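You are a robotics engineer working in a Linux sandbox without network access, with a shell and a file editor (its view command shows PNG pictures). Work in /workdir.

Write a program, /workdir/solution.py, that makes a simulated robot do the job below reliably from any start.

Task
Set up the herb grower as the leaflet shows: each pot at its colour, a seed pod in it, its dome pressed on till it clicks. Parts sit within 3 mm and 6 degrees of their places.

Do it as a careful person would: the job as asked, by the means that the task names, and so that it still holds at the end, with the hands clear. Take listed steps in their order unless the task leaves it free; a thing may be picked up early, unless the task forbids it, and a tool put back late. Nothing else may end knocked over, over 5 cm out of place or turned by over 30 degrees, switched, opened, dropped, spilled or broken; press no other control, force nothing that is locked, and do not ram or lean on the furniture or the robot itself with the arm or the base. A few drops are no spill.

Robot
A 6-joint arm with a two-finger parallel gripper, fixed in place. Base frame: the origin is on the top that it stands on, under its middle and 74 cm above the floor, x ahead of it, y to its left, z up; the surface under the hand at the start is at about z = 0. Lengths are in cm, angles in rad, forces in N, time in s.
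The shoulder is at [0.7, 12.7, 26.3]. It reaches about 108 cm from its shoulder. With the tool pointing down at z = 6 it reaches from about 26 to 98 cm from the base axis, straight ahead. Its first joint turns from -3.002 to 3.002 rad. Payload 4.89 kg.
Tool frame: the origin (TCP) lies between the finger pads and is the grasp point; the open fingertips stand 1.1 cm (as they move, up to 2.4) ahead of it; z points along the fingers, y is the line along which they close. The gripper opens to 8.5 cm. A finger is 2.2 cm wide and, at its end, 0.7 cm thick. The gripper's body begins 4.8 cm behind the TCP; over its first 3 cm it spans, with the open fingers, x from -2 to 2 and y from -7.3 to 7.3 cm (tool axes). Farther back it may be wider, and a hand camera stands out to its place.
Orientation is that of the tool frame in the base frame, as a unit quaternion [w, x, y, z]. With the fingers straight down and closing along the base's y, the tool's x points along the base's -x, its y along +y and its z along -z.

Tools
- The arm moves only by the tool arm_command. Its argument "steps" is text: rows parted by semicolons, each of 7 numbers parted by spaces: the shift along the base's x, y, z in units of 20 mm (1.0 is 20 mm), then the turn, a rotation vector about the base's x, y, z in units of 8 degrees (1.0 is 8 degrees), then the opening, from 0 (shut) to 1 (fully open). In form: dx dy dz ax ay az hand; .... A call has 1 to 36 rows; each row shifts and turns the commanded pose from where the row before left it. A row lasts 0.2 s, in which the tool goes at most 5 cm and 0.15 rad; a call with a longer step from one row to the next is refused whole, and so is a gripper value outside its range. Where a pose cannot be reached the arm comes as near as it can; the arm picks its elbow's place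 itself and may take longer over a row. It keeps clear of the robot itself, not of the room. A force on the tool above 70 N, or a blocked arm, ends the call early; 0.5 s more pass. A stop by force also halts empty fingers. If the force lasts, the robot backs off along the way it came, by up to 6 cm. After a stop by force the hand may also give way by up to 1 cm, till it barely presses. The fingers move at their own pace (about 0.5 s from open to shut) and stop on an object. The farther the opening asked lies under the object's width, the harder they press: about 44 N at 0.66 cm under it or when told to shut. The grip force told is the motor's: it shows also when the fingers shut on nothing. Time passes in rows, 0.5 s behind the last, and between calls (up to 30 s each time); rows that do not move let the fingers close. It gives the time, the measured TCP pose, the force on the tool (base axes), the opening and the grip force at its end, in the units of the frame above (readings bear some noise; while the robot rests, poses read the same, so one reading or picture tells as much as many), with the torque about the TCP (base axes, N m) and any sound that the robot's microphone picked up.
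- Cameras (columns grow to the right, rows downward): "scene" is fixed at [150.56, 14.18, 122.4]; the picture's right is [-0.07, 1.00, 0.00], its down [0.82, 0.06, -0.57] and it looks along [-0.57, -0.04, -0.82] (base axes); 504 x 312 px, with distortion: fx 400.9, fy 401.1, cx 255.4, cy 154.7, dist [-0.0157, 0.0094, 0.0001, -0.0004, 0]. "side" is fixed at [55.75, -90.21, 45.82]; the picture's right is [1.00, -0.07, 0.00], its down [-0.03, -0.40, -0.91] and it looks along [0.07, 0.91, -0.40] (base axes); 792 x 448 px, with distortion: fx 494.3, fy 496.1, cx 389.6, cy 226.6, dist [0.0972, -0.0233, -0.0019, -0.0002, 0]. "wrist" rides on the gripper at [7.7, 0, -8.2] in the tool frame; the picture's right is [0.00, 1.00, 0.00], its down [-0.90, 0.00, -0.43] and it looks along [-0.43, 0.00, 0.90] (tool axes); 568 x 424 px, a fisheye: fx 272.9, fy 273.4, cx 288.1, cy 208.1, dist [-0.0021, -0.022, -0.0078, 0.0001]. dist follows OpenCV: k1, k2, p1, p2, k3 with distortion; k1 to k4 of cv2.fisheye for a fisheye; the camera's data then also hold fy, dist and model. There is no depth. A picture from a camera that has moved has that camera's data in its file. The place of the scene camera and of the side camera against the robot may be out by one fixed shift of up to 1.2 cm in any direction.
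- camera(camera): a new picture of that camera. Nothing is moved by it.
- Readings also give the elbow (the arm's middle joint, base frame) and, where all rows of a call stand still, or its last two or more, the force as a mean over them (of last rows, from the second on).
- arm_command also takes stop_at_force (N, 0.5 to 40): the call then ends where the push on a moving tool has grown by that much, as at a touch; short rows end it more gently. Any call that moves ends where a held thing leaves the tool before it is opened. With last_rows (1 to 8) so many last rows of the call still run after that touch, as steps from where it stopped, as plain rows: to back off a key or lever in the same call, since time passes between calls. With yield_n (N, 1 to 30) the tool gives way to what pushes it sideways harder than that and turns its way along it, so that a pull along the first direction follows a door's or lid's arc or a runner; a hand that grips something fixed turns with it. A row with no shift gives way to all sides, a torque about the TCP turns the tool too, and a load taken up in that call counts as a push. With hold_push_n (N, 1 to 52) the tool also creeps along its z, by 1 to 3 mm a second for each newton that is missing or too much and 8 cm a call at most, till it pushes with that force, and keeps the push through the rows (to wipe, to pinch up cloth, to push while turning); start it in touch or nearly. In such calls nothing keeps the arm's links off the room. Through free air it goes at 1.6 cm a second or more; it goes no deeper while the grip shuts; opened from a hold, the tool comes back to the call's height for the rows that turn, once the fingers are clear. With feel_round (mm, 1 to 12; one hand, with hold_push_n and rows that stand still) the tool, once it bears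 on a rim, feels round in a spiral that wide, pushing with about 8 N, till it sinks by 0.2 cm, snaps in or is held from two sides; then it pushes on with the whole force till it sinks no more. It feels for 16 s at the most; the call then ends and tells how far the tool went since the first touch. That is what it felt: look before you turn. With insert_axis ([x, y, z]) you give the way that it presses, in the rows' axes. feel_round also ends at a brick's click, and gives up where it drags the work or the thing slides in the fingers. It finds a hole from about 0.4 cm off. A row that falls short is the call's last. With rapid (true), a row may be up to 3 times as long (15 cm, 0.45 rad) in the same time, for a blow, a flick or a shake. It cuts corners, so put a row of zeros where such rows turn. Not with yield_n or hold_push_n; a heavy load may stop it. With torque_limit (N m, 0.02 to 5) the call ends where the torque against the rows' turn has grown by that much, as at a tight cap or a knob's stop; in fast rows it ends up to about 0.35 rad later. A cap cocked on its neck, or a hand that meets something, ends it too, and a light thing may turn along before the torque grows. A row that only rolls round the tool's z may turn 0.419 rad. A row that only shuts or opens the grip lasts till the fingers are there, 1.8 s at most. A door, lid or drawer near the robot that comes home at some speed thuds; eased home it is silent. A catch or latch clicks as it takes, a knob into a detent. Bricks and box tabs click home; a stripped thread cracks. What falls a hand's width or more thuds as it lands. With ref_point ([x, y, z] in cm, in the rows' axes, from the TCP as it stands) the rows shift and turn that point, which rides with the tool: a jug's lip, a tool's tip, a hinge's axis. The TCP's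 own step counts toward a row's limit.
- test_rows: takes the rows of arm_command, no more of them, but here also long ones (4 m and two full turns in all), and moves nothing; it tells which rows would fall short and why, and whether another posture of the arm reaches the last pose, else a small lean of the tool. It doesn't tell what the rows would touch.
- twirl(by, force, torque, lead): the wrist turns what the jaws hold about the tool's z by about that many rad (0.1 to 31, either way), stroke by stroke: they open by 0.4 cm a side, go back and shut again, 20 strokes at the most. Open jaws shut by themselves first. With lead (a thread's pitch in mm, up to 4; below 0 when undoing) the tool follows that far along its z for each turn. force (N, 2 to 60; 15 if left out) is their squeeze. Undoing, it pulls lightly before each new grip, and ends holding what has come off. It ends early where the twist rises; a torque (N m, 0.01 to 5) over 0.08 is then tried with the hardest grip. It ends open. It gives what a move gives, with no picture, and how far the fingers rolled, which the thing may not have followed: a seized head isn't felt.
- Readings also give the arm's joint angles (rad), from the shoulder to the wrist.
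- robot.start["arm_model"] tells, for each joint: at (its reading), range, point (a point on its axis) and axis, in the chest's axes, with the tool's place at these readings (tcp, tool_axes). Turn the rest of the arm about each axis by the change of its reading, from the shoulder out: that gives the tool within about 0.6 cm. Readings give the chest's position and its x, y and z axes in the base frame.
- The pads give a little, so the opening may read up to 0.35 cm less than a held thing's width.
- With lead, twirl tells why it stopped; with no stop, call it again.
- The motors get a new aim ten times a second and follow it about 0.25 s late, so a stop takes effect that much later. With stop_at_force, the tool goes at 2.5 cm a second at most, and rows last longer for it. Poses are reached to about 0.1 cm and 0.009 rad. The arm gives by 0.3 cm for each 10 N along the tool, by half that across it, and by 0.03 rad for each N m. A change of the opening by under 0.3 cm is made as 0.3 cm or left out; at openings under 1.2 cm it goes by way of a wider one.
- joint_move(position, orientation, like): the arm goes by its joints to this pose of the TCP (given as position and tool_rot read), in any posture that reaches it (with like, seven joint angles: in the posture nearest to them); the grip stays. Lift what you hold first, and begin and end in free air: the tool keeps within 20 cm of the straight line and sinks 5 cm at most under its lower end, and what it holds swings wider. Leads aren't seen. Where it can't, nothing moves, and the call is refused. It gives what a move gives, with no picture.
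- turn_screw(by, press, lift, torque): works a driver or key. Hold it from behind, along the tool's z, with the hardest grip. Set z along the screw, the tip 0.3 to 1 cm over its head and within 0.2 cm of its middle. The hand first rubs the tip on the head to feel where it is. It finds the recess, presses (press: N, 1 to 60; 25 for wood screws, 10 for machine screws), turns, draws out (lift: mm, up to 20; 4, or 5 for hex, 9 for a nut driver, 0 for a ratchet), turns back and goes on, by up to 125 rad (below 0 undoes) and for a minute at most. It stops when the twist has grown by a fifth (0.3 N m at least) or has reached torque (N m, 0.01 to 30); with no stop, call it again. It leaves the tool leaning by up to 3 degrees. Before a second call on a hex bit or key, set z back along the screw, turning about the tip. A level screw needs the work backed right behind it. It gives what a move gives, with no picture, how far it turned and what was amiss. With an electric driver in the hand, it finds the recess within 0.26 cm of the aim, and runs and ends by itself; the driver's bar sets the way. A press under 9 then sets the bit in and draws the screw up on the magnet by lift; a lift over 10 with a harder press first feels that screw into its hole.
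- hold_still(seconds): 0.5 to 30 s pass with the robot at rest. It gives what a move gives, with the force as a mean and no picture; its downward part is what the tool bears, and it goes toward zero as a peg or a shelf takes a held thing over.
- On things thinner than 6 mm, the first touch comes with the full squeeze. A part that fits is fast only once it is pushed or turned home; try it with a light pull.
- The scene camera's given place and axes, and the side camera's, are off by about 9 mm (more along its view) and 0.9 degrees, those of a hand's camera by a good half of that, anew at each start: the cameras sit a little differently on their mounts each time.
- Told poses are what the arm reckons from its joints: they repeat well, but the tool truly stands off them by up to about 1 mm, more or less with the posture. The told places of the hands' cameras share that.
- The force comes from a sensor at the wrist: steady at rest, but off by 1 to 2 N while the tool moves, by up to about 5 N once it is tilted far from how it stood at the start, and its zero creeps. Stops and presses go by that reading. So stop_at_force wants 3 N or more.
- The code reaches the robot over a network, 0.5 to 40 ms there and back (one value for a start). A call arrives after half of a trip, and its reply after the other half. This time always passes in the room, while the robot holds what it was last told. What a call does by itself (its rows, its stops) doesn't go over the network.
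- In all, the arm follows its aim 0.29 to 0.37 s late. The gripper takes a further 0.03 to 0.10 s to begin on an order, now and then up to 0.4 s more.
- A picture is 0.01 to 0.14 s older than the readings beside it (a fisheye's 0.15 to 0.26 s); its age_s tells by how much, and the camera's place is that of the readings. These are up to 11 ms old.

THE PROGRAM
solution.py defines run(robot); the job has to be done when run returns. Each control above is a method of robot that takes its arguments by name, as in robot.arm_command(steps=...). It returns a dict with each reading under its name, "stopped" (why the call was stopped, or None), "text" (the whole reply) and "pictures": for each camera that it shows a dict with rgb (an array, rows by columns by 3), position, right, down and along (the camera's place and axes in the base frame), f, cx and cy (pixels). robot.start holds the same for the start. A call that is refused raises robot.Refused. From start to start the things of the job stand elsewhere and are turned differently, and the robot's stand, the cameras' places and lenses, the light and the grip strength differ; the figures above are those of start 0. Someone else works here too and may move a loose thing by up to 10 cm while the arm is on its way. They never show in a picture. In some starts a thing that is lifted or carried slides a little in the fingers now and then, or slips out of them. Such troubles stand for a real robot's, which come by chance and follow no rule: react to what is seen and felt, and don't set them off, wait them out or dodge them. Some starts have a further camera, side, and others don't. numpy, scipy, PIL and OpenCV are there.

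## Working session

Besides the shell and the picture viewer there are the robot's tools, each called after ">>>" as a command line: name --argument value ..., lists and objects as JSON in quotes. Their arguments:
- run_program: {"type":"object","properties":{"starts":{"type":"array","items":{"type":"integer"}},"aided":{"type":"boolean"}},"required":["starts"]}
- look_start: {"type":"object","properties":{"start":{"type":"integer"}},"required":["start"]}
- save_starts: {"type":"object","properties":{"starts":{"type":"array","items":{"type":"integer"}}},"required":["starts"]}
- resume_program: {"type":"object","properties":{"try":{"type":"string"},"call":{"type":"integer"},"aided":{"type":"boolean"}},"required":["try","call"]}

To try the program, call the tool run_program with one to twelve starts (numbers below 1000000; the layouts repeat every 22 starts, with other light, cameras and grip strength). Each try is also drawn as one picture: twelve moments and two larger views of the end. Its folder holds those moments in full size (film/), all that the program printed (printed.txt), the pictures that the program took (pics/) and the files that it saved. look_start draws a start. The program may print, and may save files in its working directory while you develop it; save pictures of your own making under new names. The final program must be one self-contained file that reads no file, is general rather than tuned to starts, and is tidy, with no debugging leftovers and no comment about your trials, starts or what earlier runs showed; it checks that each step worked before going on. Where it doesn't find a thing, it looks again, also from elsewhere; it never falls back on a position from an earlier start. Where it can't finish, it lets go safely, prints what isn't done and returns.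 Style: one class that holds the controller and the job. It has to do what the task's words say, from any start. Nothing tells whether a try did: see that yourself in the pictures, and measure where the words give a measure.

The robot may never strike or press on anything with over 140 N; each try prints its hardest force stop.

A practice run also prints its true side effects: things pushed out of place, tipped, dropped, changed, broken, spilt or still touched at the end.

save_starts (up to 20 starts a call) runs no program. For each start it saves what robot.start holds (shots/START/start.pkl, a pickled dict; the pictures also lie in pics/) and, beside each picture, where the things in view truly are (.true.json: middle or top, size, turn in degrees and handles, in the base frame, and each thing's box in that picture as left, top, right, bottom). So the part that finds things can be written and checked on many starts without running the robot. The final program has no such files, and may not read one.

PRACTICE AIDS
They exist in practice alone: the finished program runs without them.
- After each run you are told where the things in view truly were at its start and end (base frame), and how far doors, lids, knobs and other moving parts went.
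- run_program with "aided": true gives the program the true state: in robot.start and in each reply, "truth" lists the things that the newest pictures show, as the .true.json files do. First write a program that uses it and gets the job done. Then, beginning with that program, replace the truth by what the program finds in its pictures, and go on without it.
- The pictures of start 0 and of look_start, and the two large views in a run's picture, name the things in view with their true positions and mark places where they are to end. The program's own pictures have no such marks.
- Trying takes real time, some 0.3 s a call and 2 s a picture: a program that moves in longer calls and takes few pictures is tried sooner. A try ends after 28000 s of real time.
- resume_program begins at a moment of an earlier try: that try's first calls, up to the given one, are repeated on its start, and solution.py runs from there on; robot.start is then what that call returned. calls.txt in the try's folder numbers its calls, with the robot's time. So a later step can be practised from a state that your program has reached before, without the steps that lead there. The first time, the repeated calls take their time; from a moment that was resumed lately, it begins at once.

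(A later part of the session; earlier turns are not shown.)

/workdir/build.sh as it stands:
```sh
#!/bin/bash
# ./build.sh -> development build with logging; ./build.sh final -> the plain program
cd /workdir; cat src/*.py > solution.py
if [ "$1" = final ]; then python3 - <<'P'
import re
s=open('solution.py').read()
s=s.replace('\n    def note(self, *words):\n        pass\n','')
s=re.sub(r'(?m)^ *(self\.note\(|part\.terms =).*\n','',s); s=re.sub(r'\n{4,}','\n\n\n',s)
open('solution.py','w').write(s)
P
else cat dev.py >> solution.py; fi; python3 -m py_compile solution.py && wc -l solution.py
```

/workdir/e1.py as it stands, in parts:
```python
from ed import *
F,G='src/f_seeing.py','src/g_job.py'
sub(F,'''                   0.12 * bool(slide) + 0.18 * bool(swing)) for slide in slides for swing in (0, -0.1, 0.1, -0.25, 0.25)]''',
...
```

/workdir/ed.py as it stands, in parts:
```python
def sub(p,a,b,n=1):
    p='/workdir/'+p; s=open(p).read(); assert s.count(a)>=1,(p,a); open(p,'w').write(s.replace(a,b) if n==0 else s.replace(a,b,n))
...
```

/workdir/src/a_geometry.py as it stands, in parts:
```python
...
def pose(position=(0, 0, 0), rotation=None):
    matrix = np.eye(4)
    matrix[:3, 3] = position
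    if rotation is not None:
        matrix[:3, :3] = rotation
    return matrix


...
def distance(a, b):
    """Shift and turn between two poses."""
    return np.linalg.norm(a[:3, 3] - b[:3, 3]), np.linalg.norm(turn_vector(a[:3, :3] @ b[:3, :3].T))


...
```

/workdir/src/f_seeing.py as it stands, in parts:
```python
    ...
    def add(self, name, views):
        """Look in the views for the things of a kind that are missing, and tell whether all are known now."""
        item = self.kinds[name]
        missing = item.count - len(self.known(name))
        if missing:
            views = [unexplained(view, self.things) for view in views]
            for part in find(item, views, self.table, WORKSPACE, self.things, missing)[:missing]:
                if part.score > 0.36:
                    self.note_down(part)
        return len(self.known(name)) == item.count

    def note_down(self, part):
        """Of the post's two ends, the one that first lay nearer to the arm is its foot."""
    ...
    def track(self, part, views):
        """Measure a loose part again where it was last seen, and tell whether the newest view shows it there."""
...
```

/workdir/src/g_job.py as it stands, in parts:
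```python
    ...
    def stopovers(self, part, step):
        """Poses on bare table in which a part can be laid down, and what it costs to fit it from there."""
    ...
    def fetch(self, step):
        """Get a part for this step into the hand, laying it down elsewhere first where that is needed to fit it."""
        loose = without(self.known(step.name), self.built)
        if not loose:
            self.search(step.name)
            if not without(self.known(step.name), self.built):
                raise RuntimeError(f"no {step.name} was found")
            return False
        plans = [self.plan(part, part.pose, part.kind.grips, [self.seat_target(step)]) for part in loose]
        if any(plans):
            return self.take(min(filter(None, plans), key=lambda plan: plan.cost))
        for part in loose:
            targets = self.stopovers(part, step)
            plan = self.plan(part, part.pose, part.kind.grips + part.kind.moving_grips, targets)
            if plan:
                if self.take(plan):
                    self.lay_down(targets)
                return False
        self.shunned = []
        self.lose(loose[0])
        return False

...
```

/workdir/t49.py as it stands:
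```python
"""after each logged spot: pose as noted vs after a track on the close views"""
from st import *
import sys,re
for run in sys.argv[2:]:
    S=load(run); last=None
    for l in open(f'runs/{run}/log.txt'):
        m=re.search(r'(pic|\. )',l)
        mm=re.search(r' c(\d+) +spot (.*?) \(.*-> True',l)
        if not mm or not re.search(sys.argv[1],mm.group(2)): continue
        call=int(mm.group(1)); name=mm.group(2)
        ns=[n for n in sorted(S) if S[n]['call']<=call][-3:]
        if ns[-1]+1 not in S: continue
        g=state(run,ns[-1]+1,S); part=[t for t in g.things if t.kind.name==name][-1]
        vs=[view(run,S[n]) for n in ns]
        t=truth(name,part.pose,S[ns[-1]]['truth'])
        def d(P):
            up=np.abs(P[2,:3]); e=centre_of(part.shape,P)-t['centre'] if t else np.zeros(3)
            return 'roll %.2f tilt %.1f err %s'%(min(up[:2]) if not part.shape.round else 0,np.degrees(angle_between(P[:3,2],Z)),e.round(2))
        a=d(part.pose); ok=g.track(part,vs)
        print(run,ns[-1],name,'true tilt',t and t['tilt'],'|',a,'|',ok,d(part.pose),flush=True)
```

```bash
cd /workdir && nproc && ls runs | grep -E '^02[1-4]' | tr '\n' ' ' && (ls runs | grep -E '^02[234]_start' | grep -v '024_start4\(21\|26\|34\)' | xargs -P 8 -I{} sh -c 'timeout 500 python3 t49.py . {} > v/t49_{}.txt 2>&1'); cat v/t49_02*.txt | grep -v Trace | awk '{print}' | cut -c1-170 | head -150
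```

```text
2
021_start330 021_start332 021_start333 021_start335 021_start336 021_start337 021_start339 021_start342 021_start345 021_start348 022_start353 022_start356 022_start360 022_start362 022_start363 022_start364 022_start365 022_start366 022_start368 022_start369 022_start371 022_start373 023_start365 023_start368 023_start400 023_start401 023_start402 023_start403 023_start404 023_start405 023_start406 023_start407 023_start408 023_start410 024_start418 024_start419 024_start421 024_start422 024_start425 024_start426 024_start427 024_start431 024_start434 024_start435 024_start436 024_start437 022_start353 47 deck true tilt 17 | roll 0.20 tilt 17.0 err [ 0.02 -0.01  0.06] | True roll 0.20 tilt 17.0 err [ 0.02 -0.01  0.07]
022_start353 60 gauge true tilt 0 | roll 0.00 tilt 1.0 err [-0.01 -0.09  0.02] | True roll 0.00 tilt 0.8 err [-0.01 -0.09  0.  ]
022_start353 80 green pot true tilt 0 | roll 0.00 tilt 0.3 err [0.07 0.01 0.16] | True roll 0.00 tilt 0.0 err [0.11 0.   0.03]
022_start353 93 purple pot true tilt 0 | roll 0.00 tilt 0.2 err [ 0.03 -0.01  0.12] | True roll 0.00 tilt 0.3 err [ 0.06 -0.    0.02]
022_start353 109 yellow pot true tilt 0 | roll 0.00 tilt 0.4 err [ 0.04 -0.08  0.13] | True roll 0.00 tilt 0.3 err [ 0.07 -0.07  0.02]
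022_start353 122 red pot true tilt 0 | roll 0.00 tilt 0.4 err [ 0.03 -0.07  0.11] | True roll 0.00 tilt 0.4 err [ 0.05 -0.08  0.03]
022_start353 144 pod true tilt 85 | roll 0.00 tilt 85.3 err [ 0.07 -0.02 -0.02] | True roll 0.00 tilt 85.2 err [ 0.07 -0.02 -0.02]
022_start353 162 pod true tilt 85 | roll 0.00 tilt 86.3 err [ 0.06 -0.09  0.09] | True roll 0.00 tilt 85.2 err [ 0.03 -0.11 -0.01]
022_start353 170 pod true tilt 85 | roll 0.00 tilt 84.9 err [ 0.1  -0.02  0.08] | True roll 0.00 tilt 84.4 err [ 0.11 -0.02  0.03]
022_start353 193 dome true tilt 0 | roll 0.00 tilt 0.9 err [ 0.06 -0.01  0.13] | True roll 0.00 tilt 0.9 err [ 0.08 -0.04  0.02]
022_start353 206 dome true tilt 0 | roll 0.00 tilt 0.5 err [ 0.04 -0.01  0.14] | True roll 0.00 tilt 0.5 err [ 0.07 -0.03  0.02]
022_start353 219 post true tilt 90 | roll 0.04 tilt 90.1 err [ 0.07 -0.03 -0.08] | True roll 0.00 tilt 90.2 err [ 0.04 -0.06 -0.04]
022_start356 26 gauge true tilt 85 | roll 0.00 tilt 85.9 err [-0.02 -0.1   0.02] | True roll 0.00 tilt 84.5 err [-0.03 -0.1   0.04]
022_start356 34 gauge true tilt 0 | roll 0.00 tilt 0.5 err [ 0.07 -0.11 -0.11] | True roll 0.00 tilt 0.6 err [ 0.06 -0.11 -0.01]
022_start356 50 green pot true tilt 47 | roll 0.00 tilt 47.4 err [ 0.05 -0.11  0.03] | True roll 0.00 tilt 47.1 err [ 0.05 -0.1   0.04]
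022_start356 102 dome true tilt 105 | roll 0.00 tilt 104.9 err [ 0.07 -0.11  0.09] | True roll 0.00 tilt 104.8 err [ 0.07 -0.11  0.1 ]
022_start356 123 dome true tilt 0 | roll 0.00 tilt 1.1 err [ 0.01 -0.09  0.06] | True roll 0.00 tilt 0.9 err [ 0.03 -0.1   0.01]
022_start356 140 dome true tilt 0 | roll 0.00 tilt 0.4 err [ 0.04 -0.17  0.05] | True roll 0.00 tilt 0.3 err [ 0.05 -0.18  0.01]
022_start356 153 post true tilt 92 | roll 0.03 tilt 92.1 err [ 0.03 -0.09 -0.07] | True roll 0.03 tilt 92.1 err [ 0.03 -0.09 -0.07]
022_start356 161 post true tilt 90 | roll 0.05 tilt 90.0 err [ 0.01 -0.16 -0.1 ] | True roll 0.00 tilt 90.2 err [ 0.   -0.2  -0.05]
022_start360 41 yellow pot true tilt 62 | roll 0.00 tilt 62.2 err [-0.08  0.04  0.09] | True roll 0.00 tilt 62.3 err [-0.07  0.05  0.07]
022_start360 59 pod true tilt 0 | roll 0.00 tilt 0.2 err [ 0.1   0.02 -0.18] | True roll 0.00 tilt 0.5 err [ 0.11  0.01 -0.18]
022_start360 77 pod true tilt 0 | roll 0.00 tilt 0.2 err [-0.01  0.03  0.08] | True roll 0.00 tilt 0.3 err [-0.    0.04  0.01]
022_start360 110 dome true tilt 0 | roll 0.00 tilt 0.8 err [0.01 0.   0.05] | True roll 0.00 tilt 0.5 err [ 0.02 -0.01  0.01]
022_start360 123 post true tilt 90 | roll 0.01 tilt 90.2 err [-0.05  0.09 -0.08] | True roll 0.00 tilt 90.2 err [-0.04  0.09 -0.06]
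022_start360 138 lamp true tilt 0 | roll 0.00 tilt 0.2 err [-0.    0.04 -0.04] | True roll 0.00 tilt 0.1 err [-0.    0.05 -0.02]
022_start362 21 deck true tilt 0 | roll 0.00 tilt 0.6 err [-0.01 -0.14  0.07] | True roll 0.00 tilt 0.1 err [-0.01 -0.14  0.04]
022_start362 39 green pot true tilt 0 | roll 0.00 tilt 0.5 err [-0.01 -0.11  0.13] | True roll 0.00 tilt 0.4 err [ 0.01 -0.13  0.03]
022_start362 57 yellow pot true tilt 75 | roll 0.00 tilt 75.7 err [-0.04 -0.13  0.12] | True roll 0.00 tilt 75.5 err [-0.02 -0.1   0.02]
022_start362 65 yellow pot true tilt 76 | roll 0.00 tilt 76.4 err [ 0.04 -0.14  0.05] | True roll 0.00 tilt 75.9 err [ 0.07 -0.14  0.  ]
022_start362 82 red pot true tilt 75 | roll 0.00 tilt 75.0 err [-0.09 -0.03  0.16] | True roll 0.00 tilt 74.2 err [-0.08 -0.03  0.09]
022_start362 90 red pot true tilt 75 | roll 0.00 tilt 76.1 err [-0.01 -0.11  0.1 ] | True roll 0.00 tilt 75.4 err [ 0.03 -0.13  0.02]
022_start362 111 pod true tilt 0 | roll 0.00 tilt 1.4 err [ 0.05 -0.18  0.2 ] | True roll 0.00 tilt 1.7 err [-0.02 -0.06  0.19]
022_start362 124 pod true tilt 85 | roll 0.00 tilt 84.4 err [ 0.04 -0.12  0.17] | True roll 0.00 tilt 83.7 err [ 0.08 -0.12  0.06]
022_start362 132 pod true tilt 0 | roll 0.00 tilt 0.0 err [-0.05 -0.17  0.  ] | True roll 0.00 tilt 1.0 err [ 0.   -0.11  0.  ]
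022_start362 169 pod true tilt 0 | roll 0.00 tilt 0.0 err [-0.05 -0.17  0.  ] | True roll 0.00 tilt 1.0 err [-0.   -0.08 -0.  ]
022_start362 175 pod true tilt 0 | roll 0.00 tilt 0.0 err [-0.05 -0.17  0.  ] | True roll 0.00 tilt 1.4 err [ 0.03 -0.12  0.01]
022_start362 178 pod true tilt 0 | roll 0.00 tilt 0.0 err [-0.05 -0.17  0.  ] | True roll 0.00 tilt 1.3 err [ 0.02 -0.1   0.  ]
022_start362 249 dome true tilt 0 | roll 0.00 tilt 1.6 err [ 0.05 -0.05  0.16] | True roll 0.00 tilt 1.4 err [ 0.08 -0.08  0.01]
022_start362 262 dome true tilt 0 | roll 0.00 tilt 1.1 err [ 0.03 -0.06  0.11] | True roll 0.00 tilt 0.8 err [ 0.06 -0.07  0.01]
022_start362 275 post true tilt None | roll 0.06 tilt 104.8 err [0. 0. 0.] | True roll 0.06 tilt 104.8 err [0. 0. 0.]
022_start362 283 post true tilt 105 | roll 0.03 tilt 93.4 err [ 0.5   0.36 -0.88] | False roll 0.03 tilt 93.4 err [ 0.5   0.36 -0.88]
022_start362 290 post true tilt 105 | roll 0.04 tilt 100.0 err [ 0.35  0.6  -0.93] | True roll 0.04 tilt 99.9 err [ 0.32  0.6  -0.91]
022_start362 297 post true tilt 105 | roll 0.03 tilt 99.8 err [ 0.32  0.57 -0.91] | True roll 0.03 tilt 99.7 err [ 0.3   0.57 -0.88]
022_start362 305 post true tilt 105 | roll 0.04 tilt 99.5 err [ 0.19  0.67 -0.95] | True roll 0.04 tilt 99.4 err [ 0.17  0.68 -0.94]
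022_start362 313 post true tilt 90 | roll 0.04 tilt 89.7 err [ 0.03 -0.15 -0.09] | True roll 0.00 tilt 90.1 err [ 0.04 -0.19 -0.04]
022_start362 321 post true tilt 90 | roll 0.02 tilt 90.0 err [-0.03 -0.08 -0.02] | True roll 0.00 tilt 90.1 err [-0.02 -0.09 -0.02]
022_start363 21 deck true tilt 2 | roll 0.02 tilt 2.0 err [ 0.    0.06 -0.01] | True roll 0.02 tilt 2.0 err [ 0.    0.06 -0.01]
022_start363 34 gauge true tilt 0 | roll 0.00 tilt 0.3 err [-0.07 -0.03 -0.12] | True roll 0.00 tilt 0.5 err [-0.08 -0.02 -0.01]
022_start363 47 green pot true tilt 0 | roll 0.00 tilt 0.2 err [-0.05 -0.02  0.07] | True roll 0.00 tilt 0.4 err [-0.03 -0.02  0.02]
022_start363 60 purple pot true tilt 75 | roll 0.00 tilt 75.4 err [-0.07  0.02  0.04] | True roll 0.00 tilt 75.1 err [-0.08  0.01  0.03]
022_start363 97 pod true tilt 85 | roll 0.00 tilt 84.6 err [0.02 0.   0.01] | True roll 0.00 tilt 84.5 err [0.02 0.   0.01]
022_start363 115 dome true tilt 0 | roll 0.00 tilt 0.7 err [-0.   -0.01  0.01] | True roll 0.00 tilt 0.4 err [ 0.   -0.02  0.  ]
022_start363 129 dome true tilt 0 | roll 0.00 tilt 1.0 err [-0.02 -0.01  0.01] | True roll 0.00 tilt 0.7 err [-0.02 -0.01  0.  ]
022_start363 141 dome true tilt None | roll 0.00 tilt 0.8 err [0. 0. 0.] | True roll 0.00 tilt 0.7 err [0. 0. 0.]
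022_start363 149 dome true tilt None | roll 0.00 tilt 19.3 err [0. 0. 0.] | True roll 0.00 tilt 17.1 err [0. 0. 0.]
022_start363 162 dome true tilt 0 | roll 0.00 tilt 0.8 err [ 0.04  0.04 -0.  ] | True roll 0.00 tilt 0.5 err [0.05 0.04 0.  ]
022_start363 175 post true tilt 90 | roll 0.06 tilt 89.9 err [ 0.08 -0.02 -0.13] | True roll 0.00 tilt 90.1 err [-0.01 -0.04 -0.04]
022_start363 183 post true tilt 90 | roll 0.02 tilt 90.1 err [-0.09 -0.05 -0.12] | True roll 0.00 tilt 90.3 err [-0.09 -0.05 -0.08]
022_start363 199 lamp true tilt 0 | roll 0.00 tilt 0.3 err [-0.03 -0.02 -0.  ] | True roll 0.00 tilt 0.1 err [-0.03 -0.02 -0.  ]
022_start364 21 deck true tilt 3 | roll 0.02 tilt 3.0 err [0.07 0.03 0.03] | True roll 0.02 tilt 3.0 err [0.07 0.03 0.03]
022_start364 29 deck true tilt 3 | roll 0.03 tilt 3.0 err [-0.    0.04  0.06] | True roll 0.01 tilt 0.9 err [-0.04  0.04  0.23]
022_start364 45 gauge true tilt 85 | roll 0.00 tilt 86.4 err [ 0.07  0.07 -0.01] | True roll 0.00 tilt 85.4 err [ 0.07  0.08 -0.03]
022_start364 57 gauge true tilt 85 | roll 0.00 tilt 88.8 err [0.05 0.03 0.03] | True roll 0.00 tilt 85.6 err [ 0.01  0.02 -0.04]
022_start364 65 gauge true tilt 0 | roll 0.00 tilt 0.3 err [-0.03  0.06 -0.12] | True roll 0.00 tilt 0.1 err [-0.04  0.06 -0.  ]
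022_start364 78 green pot true tilt 0 | roll 0.00 tilt 0.4 err [0.09 0.04 0.05] | True roll 0.00 tilt 0.5 err [0.1  0.03 0.01]
022_start364 95 purple pot true tilt 0 | roll 0.00 tilt 0.2 err [ 0.   -0.    0.08] | True roll 0.00 tilt 0.3 err [ 0.02 -0.    0.02]
022_start364 108 yellow pot true tilt None | roll 0.00 tilt 179.4 err [0. 0. 0.] | True roll 0.00 tilt 179.4 err [0. 0. 0.]
022_start364 116 yellow pot true tilt 76 | roll 0.00 tilt 76.0 err [0.11 0.09 0.  ] | True roll 0.00 tilt 75.8 err [ 0.11  0.09 -0.01]
022_start364 129 red pot true tilt 76 | roll 0.00 tilt 76.1 err [ 0.06  0.06 -0.02] | True roll 0.00 tilt 76.0 err [ 0.05  0.07 -0.01]
022_start364 146 pod true tilt 0 | roll 0.00 tilt 0.5 err [0.09 0.02 0.  ] | True roll 0.00 tilt 0.5 err [ 0.1   0.02 -0.  ]
022_start364 162 pod true tilt 85 | roll 0.00 tilt 85.7 err [0.06 0.09 0.  ] | True roll 0.00 tilt 85.3 err [ 0.05  0.08 -0.03]
022_start364 180 dome true tilt 0 | roll 0.00 tilt 0.3 err [0.07 0.07 0.07] | True roll 0.00 tilt 0.1 err [0.07 0.06 0.01]
022_start364 200 dome true tilt None | roll 0.00 tilt 179.6 err [0. 0. 0.] | True roll 0.00 tilt 179.3 err [0. 0. 0.]
022_start364 213 dome true tilt 0 | roll 0.00 tilt 0.8 err [0.12 0.06 0.1 ] | True roll 0.00 tilt 0.2 err [0.11 0.05 0.01]
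022_start364 227 dome true tilt None | roll 0.00 tilt 0.5 err [0. 0. 0.] | True roll 0.00 tilt 0.3 err [0. 0. 0.]
022_start364 244 post true tilt 90 | roll 0.01 tilt 90.1 err [ 0.03 -0.01 -0.07] | True roll 0.00 tilt 90.2 err [ 0.03  0.   -0.05]
022_start364 281 lamp true tilt 0 | roll 0.00 tilt 0.2 err [0.03 0.01 0.02] | True roll 0.00 tilt 0.1 err [0.03 0.01 0.01]
022_start364 294 lamp true tilt 0 | roll 0.00 tilt 0.5 err [ 0.03 -0.    0.01] | True roll 0.00 tilt 0.2 err [ 0.03 -0.    0.  ]
022_start364 307 lamp true tilt 0 | roll 0.00 tilt 0.6 err [-0.01  0.06 -0.  ] | True roll 0.00 tilt 0.2 err [-0.01  0.06  0.  ]
022_start364 320 lamp true tilt 0 | roll 0.00 tilt 0.4 err [0.02 0.02 0.03] | True roll 0.00 tilt 0.2 err [0.02 0.02 0.01]
022_start364 333 lamp true tilt 0 | roll 0.00 tilt 0.6 err [ 0.    0.06 -0.02] | True roll 0.00 tilt 0.2 err [ 0.    0.06 -0.01]
022_start365 24 deck true tilt 0 | roll 0.00 tilt 0.3 err [ 0.05  0.07 -0.01] | True roll 0.00 tilt 0.1 err [ 0.05  0.07 -0.  ]
022_start365 37 deck true tilt 0 | roll 0.00 tilt 0.4 err [0.04 0.04 0.02] | True roll 0.00 tilt 0.1 err [0.04 0.04 0.01]
022_start365 50 deck true tilt 0 | roll 0.00 tilt 0.3 err [ 0.05  0.05 -0.03] | True roll 0.00 tilt 0.1 err [ 0.04  0.05 -0.02]
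022_start365 63 deck true tilt 0 | roll 0.00 tilt 0.3 err [ 0.07  0.07 -0.  ] | True roll 0.00 tilt 0.1 err [ 0.07  0.07 -0.  ]
022_start365 76 deck true tilt 0 | roll 0.00 tilt 0.4 err [ 0.01  0.05 -0.01] | True roll 0.00 tilt 0.1 err [ 0.01  0.05 -0.  ]
022_start365 89 deck true tilt 0 | roll 0.00 tilt 0.4 err [-0.03  0.05  0.01] | True roll 0.00 tilt 0.1 err [-0.02  0.05  0.  ]
022_start365 102 deck true tilt 0 | roll 0.00 tilt 0.2 err [ 0.08  0.12 -0.  ] | True roll 0.00 tilt 0.0 err [ 0.08  0.12 -0.  ]
022_start366 26 gauge true tilt 85 | roll 0.00 tilt 86.1 err [-0.11 -0.07 -0.03] | True roll 0.00 tilt 85.4 err [-0.12 -0.07 -0.03]
022_start366 34 gauge true tilt 0 | roll 0.00 tilt 0.6 err [-0.04 -0.05 -0.13] | True roll 0.00 tilt 0.5 err [-0.05 -0.04 -0.  ]
022_start366 47 green pot true tilt 0 | roll 0.00 tilt 0.6 err [-0.08 -0.04  0.07] | True roll 0.00 tilt 0.5 err [-0.07 -0.05  0.02]
022_start366 59 purple pot true tilt 0 | roll 0.00 tilt 0.4 err [-0.   -0.05  0.08] | True roll 0.00 tilt 0.5 err [ 0.01 -0.05  0.02]
022_start366 101 pod true tilt 85 | roll 0.00 tilt 91.0 err [-0.16  0.07  0.18] | True roll 0.00 tilt 84.5 err [-0.05  0.01  0.03]
022_start366 138 post true tilt 90 | roll 0.07 tilt 90.0 err [-0.01 -0.03 -0.1 ] | True roll 0.00 tilt 90.2 err [-0.06 -0.06 -0.05]
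022_start366 146 post true tilt 90 | roll 0.00 tilt 90.2 err [-0.08 -0.09 -0.14] | True roll 0.00 tilt 90.3 err [-0.09 -0.09 -0.08]
022_start368 29 gauge true tilt 0 | roll 0.00 tilt 0.7 err [-0.09  0.09 -0.19] | True roll 0.00 tilt 0.2 err [-0.08  0.09  0.  ]
022_start368 53 yellow pot true tilt 0 | roll 0.00 tilt 0.2 err [-0.1   0.15  0.06] | True roll 0.00 tilt 0.1 err [-0.1   0.15  0.01]
022_start368 66 red pot true tilt 0 | roll 0.00 tilt 0.6 err [-0.01  0.05  0.02] | True roll 0.00 tilt 0.5 err [-0.01  0.05  0.01]
022_start368 79 pod true tilt 85 | roll 0.00 tilt 86.2 err [-0.01  0.08  0.01] | True roll 0.00 tilt 85.4 err [ 0.01  0.09 -0.03]
022_start368 97 pod true tilt 85 | roll 0.00 tilt 83.4 err [-0.    0.11  0.1 ] | True roll 0.00 tilt 83.4 err [0.01 0.11 0.07]
022_start368 135 post true tilt 90 | roll 0.04 tilt 89.9 err [-0.13  0.06 -0.  ] | True roll 0.00 tilt 90.0 err [-0.11  0.08 -0.01]
022_start369 30 gauge true tilt 0 | roll 0.00 tilt 0.4 err [-0.04  0.06 -0.05] | True roll 0.00 tilt 0.6 err [-0.04  0.07 -0.01]
022_start369 44 gauge true tilt 85 | roll 0.00 tilt 83.8 err [-0.07  0.03  0.07] | True roll 0.00 tilt 84.4 err [-0.06  0.04  0.05]
022_start369 52 gauge true tilt 0 | roll 0.00 tilt 0.4 err [ 0.07  0.   -0.06] | True roll 0.00 tilt 0.6 err [ 0.06  0.   -0.  ]
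022_start369 68 green pot true tilt 43 | roll 0.00 tilt 43.3 err [ 0.08 -0.04  0.06] | True roll 0.00 tilt 43.1 err [ 0.09 -0.02  0.08]
022_start369 81 purple pot true tilt 0 | roll 0.00 tilt 0.6 err [ 0.08 -0.09  0.11] | True roll 0.00 tilt 0.3 err [ 0.09 -0.1   0.03]
022_start369 103 red pot true tilt 0 | roll 0.00 tilt 0.5 err [ 0.06 -0.02  0.13] | True roll 0.00 tilt 0.6 err [ 0.08 -0.03  0.02]
022_start369 126 pod true tilt 0 | roll 0.00 tilt 0.9 err [ 0.06 -0.05  0.02] | True roll 0.00 tilt 0.8 err [ 0.06 -0.05  0.  ]
022_start369 143 pod true tilt 85 | roll 0.00 tilt 84.5 err [ 0.09 -0.02 -0.04] | True roll 0.00 tilt 85.3 err [ 0.09 -0.02 -0.03]
022_start369 156 dome true tilt 0 | roll 0.00 tilt 0.9 err [ 0.   -0.03  0.14] | True roll 0.00 tilt 0.6 err [ 0.02 -0.07  0.01]
022_start369 169 dome true tilt 17 | roll 0.00 tilt 18.1 err [-0.02 -0.12  0.16] | True roll 0.00 tilt 18.0 err [-0.02 -0.12  0.16]
022_start369 203 dome true tilt None | roll 0.00 tilt 0.3 err [0. 0. 0.] | True roll 0.00 tilt 0.4 err [0. 0. 0.]
022_start369 227 post true tilt 90 | roll 0.02 tilt 90.2 err [ 0.03  0.01 -0.08] | True roll 0.00 tilt 90.2 err [ 0.05  0.01 -0.06]
022_start371 31 deck true tilt 2 | roll 0.02 tilt 2.5 err [ 0.06 -0.07 -0.04] | True roll 0.02 tilt 2.4 err [ 0.06 -0.07 -0.04]
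022_start371 47 gauge true tilt 85 | roll 0.00 tilt 89.7 err [-0.01 -0.06  0.11] | True roll 0.00 tilt 84.1 err [ 0.07 -0.02  0.08]
022_start371 55 gauge true tilt 0 | roll 0.00 tilt 0.7 err [-0.   -0.04 -0.01] | True roll 0.00 tilt 0.7 err [-0.01 -0.04 -0.  ]
022_start371 73 purple pot true tilt 0 | roll 0.00 tilt 0.1 err [ 0.04 -0.07  0.11] | True roll 0.00 tilt 0.2 err [ 0.06 -0.06  0.03]
022_start371 91 red pot true tilt 75 | roll 0.00 tilt 75.1 err [-0.06 -0.05  0.06] | True roll 0.00 tilt 74.7 err [-0.07 -0.06  0.05]
022_start371 104 pod true tilt 85 | roll 0.00 tilt 85.2 err [ 0.03 -0.03 -0.02] | True roll 0.00 tilt 85.4 err [ 0.03 -0.02 -0.03]
022_start371 127 pod true tilt 85 | roll 0.00 tilt 85.2 err [ 0.04 -0.03 -0.  ] | True roll 0.00 tilt 85.1 err [ 0.04 -0.03 -0.02]
022_start371 145 dome true tilt 180 | roll 0.00 tilt 179.6 err [-0.04 -0.    0.14] | True roll 0.00 tilt 179.3 err [ 0.01 -0.03  0.03]
022_start371 153 dome true tilt None | roll 0.00 tilt 0.4 err [0. 0. 0.] | True roll 0.00 tilt 0.6 err [0. 0. 0.]
022_start371 172 dome true tilt 180 | roll 0.00 tilt 179.4 err [0.03 0.01 0.17] | True roll 0.00 tilt 178.7 err [ 0.08 -0.02  0.03]
022_start371 180 dome true tilt 0 | roll 0.00 tilt 0.2 err [ 0.02 -0.07  0.09] | True roll 0.00 tilt 0.3 err [ 0.04 -0.09  0.02]
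022_start371 193 post true tilt 90 | roll 0.02 tilt 90.2 err [ 0.01 -0.03 -0.11] | True roll 0.00 tilt 90.3 err [ 0.01 -0.04 -0.07]
022_start371 201 post true tilt 90 | roll 0.04 tilt 90.3 err [ 0.04 -0.03 -0.12] | True roll 0.00 tilt 90.3 err [ 0.02 -0.01 -0.07]
022_start373 26 gauge true tilt 0 | roll 0.00 tilt 0.4 err [-0.08  0.01 -0.16] | True roll 0.00 tilt 0.4 err [-0.08  0.02 -0.01]
022_start373 39 green pot true tilt 0 | roll 0.00 tilt 0.1 err [-0.06  0.06  0.01] | True roll 0.00 tilt 0.1 err [-0.06  0.06  0.01]
022_start373 62 red pot true tilt 0 | roll 0.00 tilt 0.4 err [ 0.06  0.13 -0.  ] | True roll 0.00 tilt 0.3 err [ 0.06  0.13 -0.  ]
022_start373 70 red pot true tilt None | roll 0.00 tilt 179.5 err [0. 0. 0.] | True roll 0.00 tilt 179.6 err [0. 0. 0.]
022_start373 78 red pot true tilt 75 | roll 0.00 tilt 74.6 err [-0.05  0.09 -0.05] | True roll 0.00 tilt 75.2 err [-0.06  0.08  0.  ]
022_start373 101 pod true tilt 0 | roll 0.00 tilt 0.2 err [ 0.07  0.08 -0.09] | True roll 0.00 tilt 0.0 err [ 0.07  0.08 -0.01]
022_start373 114 pod true tilt 0 | roll 0.00 tilt 1.1 err [ 0.01  0.11 -0.05] | True roll 0.00 tilt 0.4 err [ 0.03  0.11 -0.  ]
022_start373 127 dome true tilt 180 | roll 0.00 tilt 179.5 err [0.06 0.12 0.08] | True roll 0.00 tilt 179.7 err [0.07 0.1  0.02]
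022_start373 145 dome true tilt 0 | roll 0.00 tilt 0.3 err [ 0.03  0.02 -0.02] | True roll 0.00 tilt 0.4 err [ 0.03  0.02 -0.  ]
022_start373 160 dome true tilt 180 | roll 0.00 tilt 179.6 err [-0.03  0.11  0.08] | True roll 0.00 tilt 179.8 err [-0.01  0.11  0.02]
022_start373 169 dome true tilt 0 | roll 0.00 tilt 0.5 err [-0.01  0.07  0.03] | True roll 0.00 tilt 0.4 err [-0.01  0.07  0.  ]
022_start373 182 post true tilt 90 | roll 0.01 tilt 90.2 err [-0.06  0.08 -0.1 ] | True roll 0.00 tilt 90.3 err [-0.06  0.08 -0.07]
023_start365 46 red pot true tilt 0 | roll 0.00 tilt 0.4 err [0.08 0.09 0.01] | True roll 0.00 tilt 0.3 err [0.08 0.09 0.  ]
023_start365 74 pod true tilt 85 | roll 0.00 tilt 85.6 err [0.08 0.16 0.02] | True roll 0.00 tilt 85.0 err [ 0.08  0.17 -0.01]
023_start365 107 post true tilt 90 | roll 0.01 tilt 90.0 err [ 0.05  0.12 -0.1 ] | True roll 0.00 tilt 90.3 err [ 0.04  0.13 -0.07]
023_start368 99 post true tilt 90 | roll 0.03 tilt 89.9 err [-0.09  0.05 -0.09] | True roll 0.00 tilt 90.2 err [-0.12  0.04 -0.05]
023_start368 107 post true tilt 90 | roll 0.01 tilt 90.1 err [-0.08  0.02 -0.13] | True roll 0.00 tilt 90.3 err [-0.1   0.01 -0.07]
023_start400 99 post true tilt 90 | roll 0.04 tilt 90.2 err [-0.09 -0.07 -0.09] | True roll 0.00 tilt 90.2 err [-0.08 -0.05 -0.06]
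023_start401 30 deck true tilt 0 | roll 0.00 tilt 0.3 err [ 0.05  0.03 -0.  ] | True roll 0.00 tilt 0.1 err [ 0.05  0.03 -0.  ]
023_start401 109 post true tilt 90 | roll 0.02 tilt 89.9 err [-0.06  0.03 -0.1 ] | True roll 0.00 tilt 90.3 err [-0.04  0.03 -0.06]
023_start402 41 yellow pot true tilt 0 | roll 0.00 tilt 0.4 err [0.19 0.01 0.12] | True roll 0.00 tilt 0.1 err [0.21 0.01 0.02]
023_start402 99 post true tilt 90 | roll 0.02 tilt 89.9 err [ 0.14  0.1  -0.1 ] | True roll 0.00 tilt 90.2 err [ 0.14  0.1  -0.06]
023_start403 77 dome true tilt None | roll 0.00 tilt 2.0 err [0. 0. 0.] | True roll 0.00 tilt 0.1 err [0. 0. 0.]
```

```bash
cd /workdir && cp -r src v/src_ctx7 && python3 - <<'E'
from ed import *
import inspect
print(inspect.getsource(sub))
sub('src/f_seeing.py','''                if part.score > 0.36:
                    self.note_down(part)
                    return True
''','''                if part.score > 0.36:
                    self.track(part, close)
                    self.note_down(part)
                    return True
''')
sub('src/g_job.py','''            targets = self.stopovers(part, step)
            plan = self.plan(''','''            targets = [place for place in self.stopovers(part, step)
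                       if distance(place.pose, part.pose)[0] > 2 or place.pose[:3, 2] @ part.pose[:3, 2] < 0.9]
            plan = self.plan(''')
E
./build.sh; cat dev.py | head -80
```

```text
def sub(p,a,b,n=1):
    p='/workdir/'+p; s=open(p).read(); assert s.count(a)>=1,(p,a); open(p,'w').write(s.replace(a,b) if n==0 else s.replace(a,b,n))

1811 solution.py


# ================================================================ development logging (not part of the final program)
import functools, pickle, time, traceback, os
_log = open('log.txt', 'w')
_state = dict(pic=0, call=0, t=0, truth=[])
def _f(x):
    if isinstance(x, np.ndarray):
        if x.shape == (4, 4):
            return '<%.2f %.2f %.2f tilt%.1f yaw%.1f>' % (*x[:3, 3], np.degrees(angle_between(x[:3, 2], Z)), np.degrees(bearing(x[:3, 0])))
        return '[' + ' '.join('%.2f' % v for v in x.ravel()[:8]) + ']'
    if isinstance(x, (float, np.floating)): return '%.2f' % x
    if isinstance(x, Record):
        d = vars(x)
        if 'kind' in d: return x.kind.name + _f(x.pose)
        if 'rgb' in d: return 'pic%s' % d.get('n')
        if 'score' in d: return 'fit%.2f%s' % (x.score, _f(x.pose))
        if 'hold' in d and 'tool' in d: return 'plan(%s c%.2f lean%.0f %s)' % (_f(x.part), x.cost, np.degrees(x.hold.lean), _f(x.tool))
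        if 'name' in d: return x.name
        return 'R'
    if isinstance(x, (list, tuple)): return '(' + ','.join(_f(v) for v in x[:4]) + (',..%d' % len(x) if len(x) > 4 else '') + ')'
    return str(x)
def _w(*a):
    _log.write('%6.1f c%d ' % (_state['t'], _state['call']) + ' '.join(_f(x) for x in a) + '\n'); _log.flush()
class _Limit(BaseException): pass
class _Proxy:
    def __init__(self, robot): self.r = robot; self.start = robot.start; self.Refused = robot.Refused
    def __getattr__(self, name):
        def call(**k):
            _state['call'] += 1
            if _state['call'] > _state.get('limit', 1300): raise _Limit('call limit')
            o = getattr(self.r, name)(**k)
            _state['t'] = o.get('time', _state['t'])
            if name == 'camera':
                _state['pic'] += 1; _state['truth'] = o.get('truth') or []
            elif name == 'test_rows': _w('    test', o['text'][:200].replace('\n', '|'))
            elif name != 'hold_still':
                known = ('time', 'position', 'tool_rot', 'ft_force', 'wrist_torque', 'finger_gap', 'gripper_force', 'joint angles', 'elbow', 'chest', 'truth', 'joints allow', 'mean force')
                extra = [l for l in o['text'].split('\n') if not l.startswith(known)]
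                _w('    .', k.get('steps', '').count(';') + 1, {a: b for a, b in k.items() if a != 'steps'} or '', np.array(o['position']), 'F', np.array(o['ft_force']), 'gap', o['finger_gap'], o['gripper_force'], '|'.join(extra)[:300])
            return o
        return call
def _truth(part):
    key = {'base': 'herb', 'deck': 'bamboo', 'gauge': 'water', 'lamp': 'grow l', 'post': 'lamp post', 'pod': 'peat', 'dome': 'seedling'}.get(part.kind.name, part.kind.name.split()[0] + ' ')
    c = centre_of(part.kind.shape, part.pose)
    ts = [t for t in _state['truth'] if t['name'].startswith(key)]
    if not ts: return ''
    t = min(ts, key=lambda t: np.linalg.norm(c - t['centre']))
    return 'TRUE%s y%s t%s err%s' % (t['centre'], t['yaw'], t['tilt'], _f(c - t['centre']))
def _wrap(name, before=False):
    inner = getattr(Gardener, name, None)
    if inner is None: return
    def outer(self, *a, **k):
        if before: _w('>>', name, *a)
        r = inner(self, *a, **k)
        extra = _truth(a[0]) if name in ('track', 'seated') else _truth(self.held) + ' in_hand' + _f(self.held.in_hand) if name == 'track_held' and self.held else ''
        _w('  ', name, *(() if before else a[:2]), '->', r, extra)
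        return r
    setattr(Gardener, name, outer)
for _n in ('take', 'install', 'search', 'press', 'insert', 'lay_down', 'find_base', 'lose', 'let_go'): _wrap(_n, True)
for _n in ('add', 'spot', 'track', 'track_held', 'seated', 'read_labels', 'travel'): _wrap(_n)
_picture = Gardener.picture
_shots = []
def _pic(self):
    v = _picture(self); v.n = _state['pic']
    _shots.append(dict(n=v.n, told=v.told, tool=v.tool, gap=v.gap, focal=v.focal, centre=v.centre, dist=v.dist, mount=self.mount, truth=_state['truth'], call=_state['call'],
                       things=[(t.kind.name, t.pose) for t in self.things], held=self.held and (self.held.kind.name, self.held.in_hand)))
    pickle.dump(_shots, open('shots.pkl', 'wb'))
    return v
Gardener.picture = _pic
Gardener.note = lambda self, *a: _w('  note', *a)
_install = Gardener.install
_saved = []
_RESUME = None
def _inst(self, name, support, place):
    k = len(_saved)
    if _RESUME and k < _RESUME['k']:
        _saved.append(None); return self.built[k + 1]
    _saved.append(dict(k=k, name=name, call=_state['call'], mount=self.mount, table=self.table, outline=self.outline, opening=self.opening,
                       things=[(t.kind.name, t.pose, t.shape is not t.kind.shape) for t in self.things],
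```

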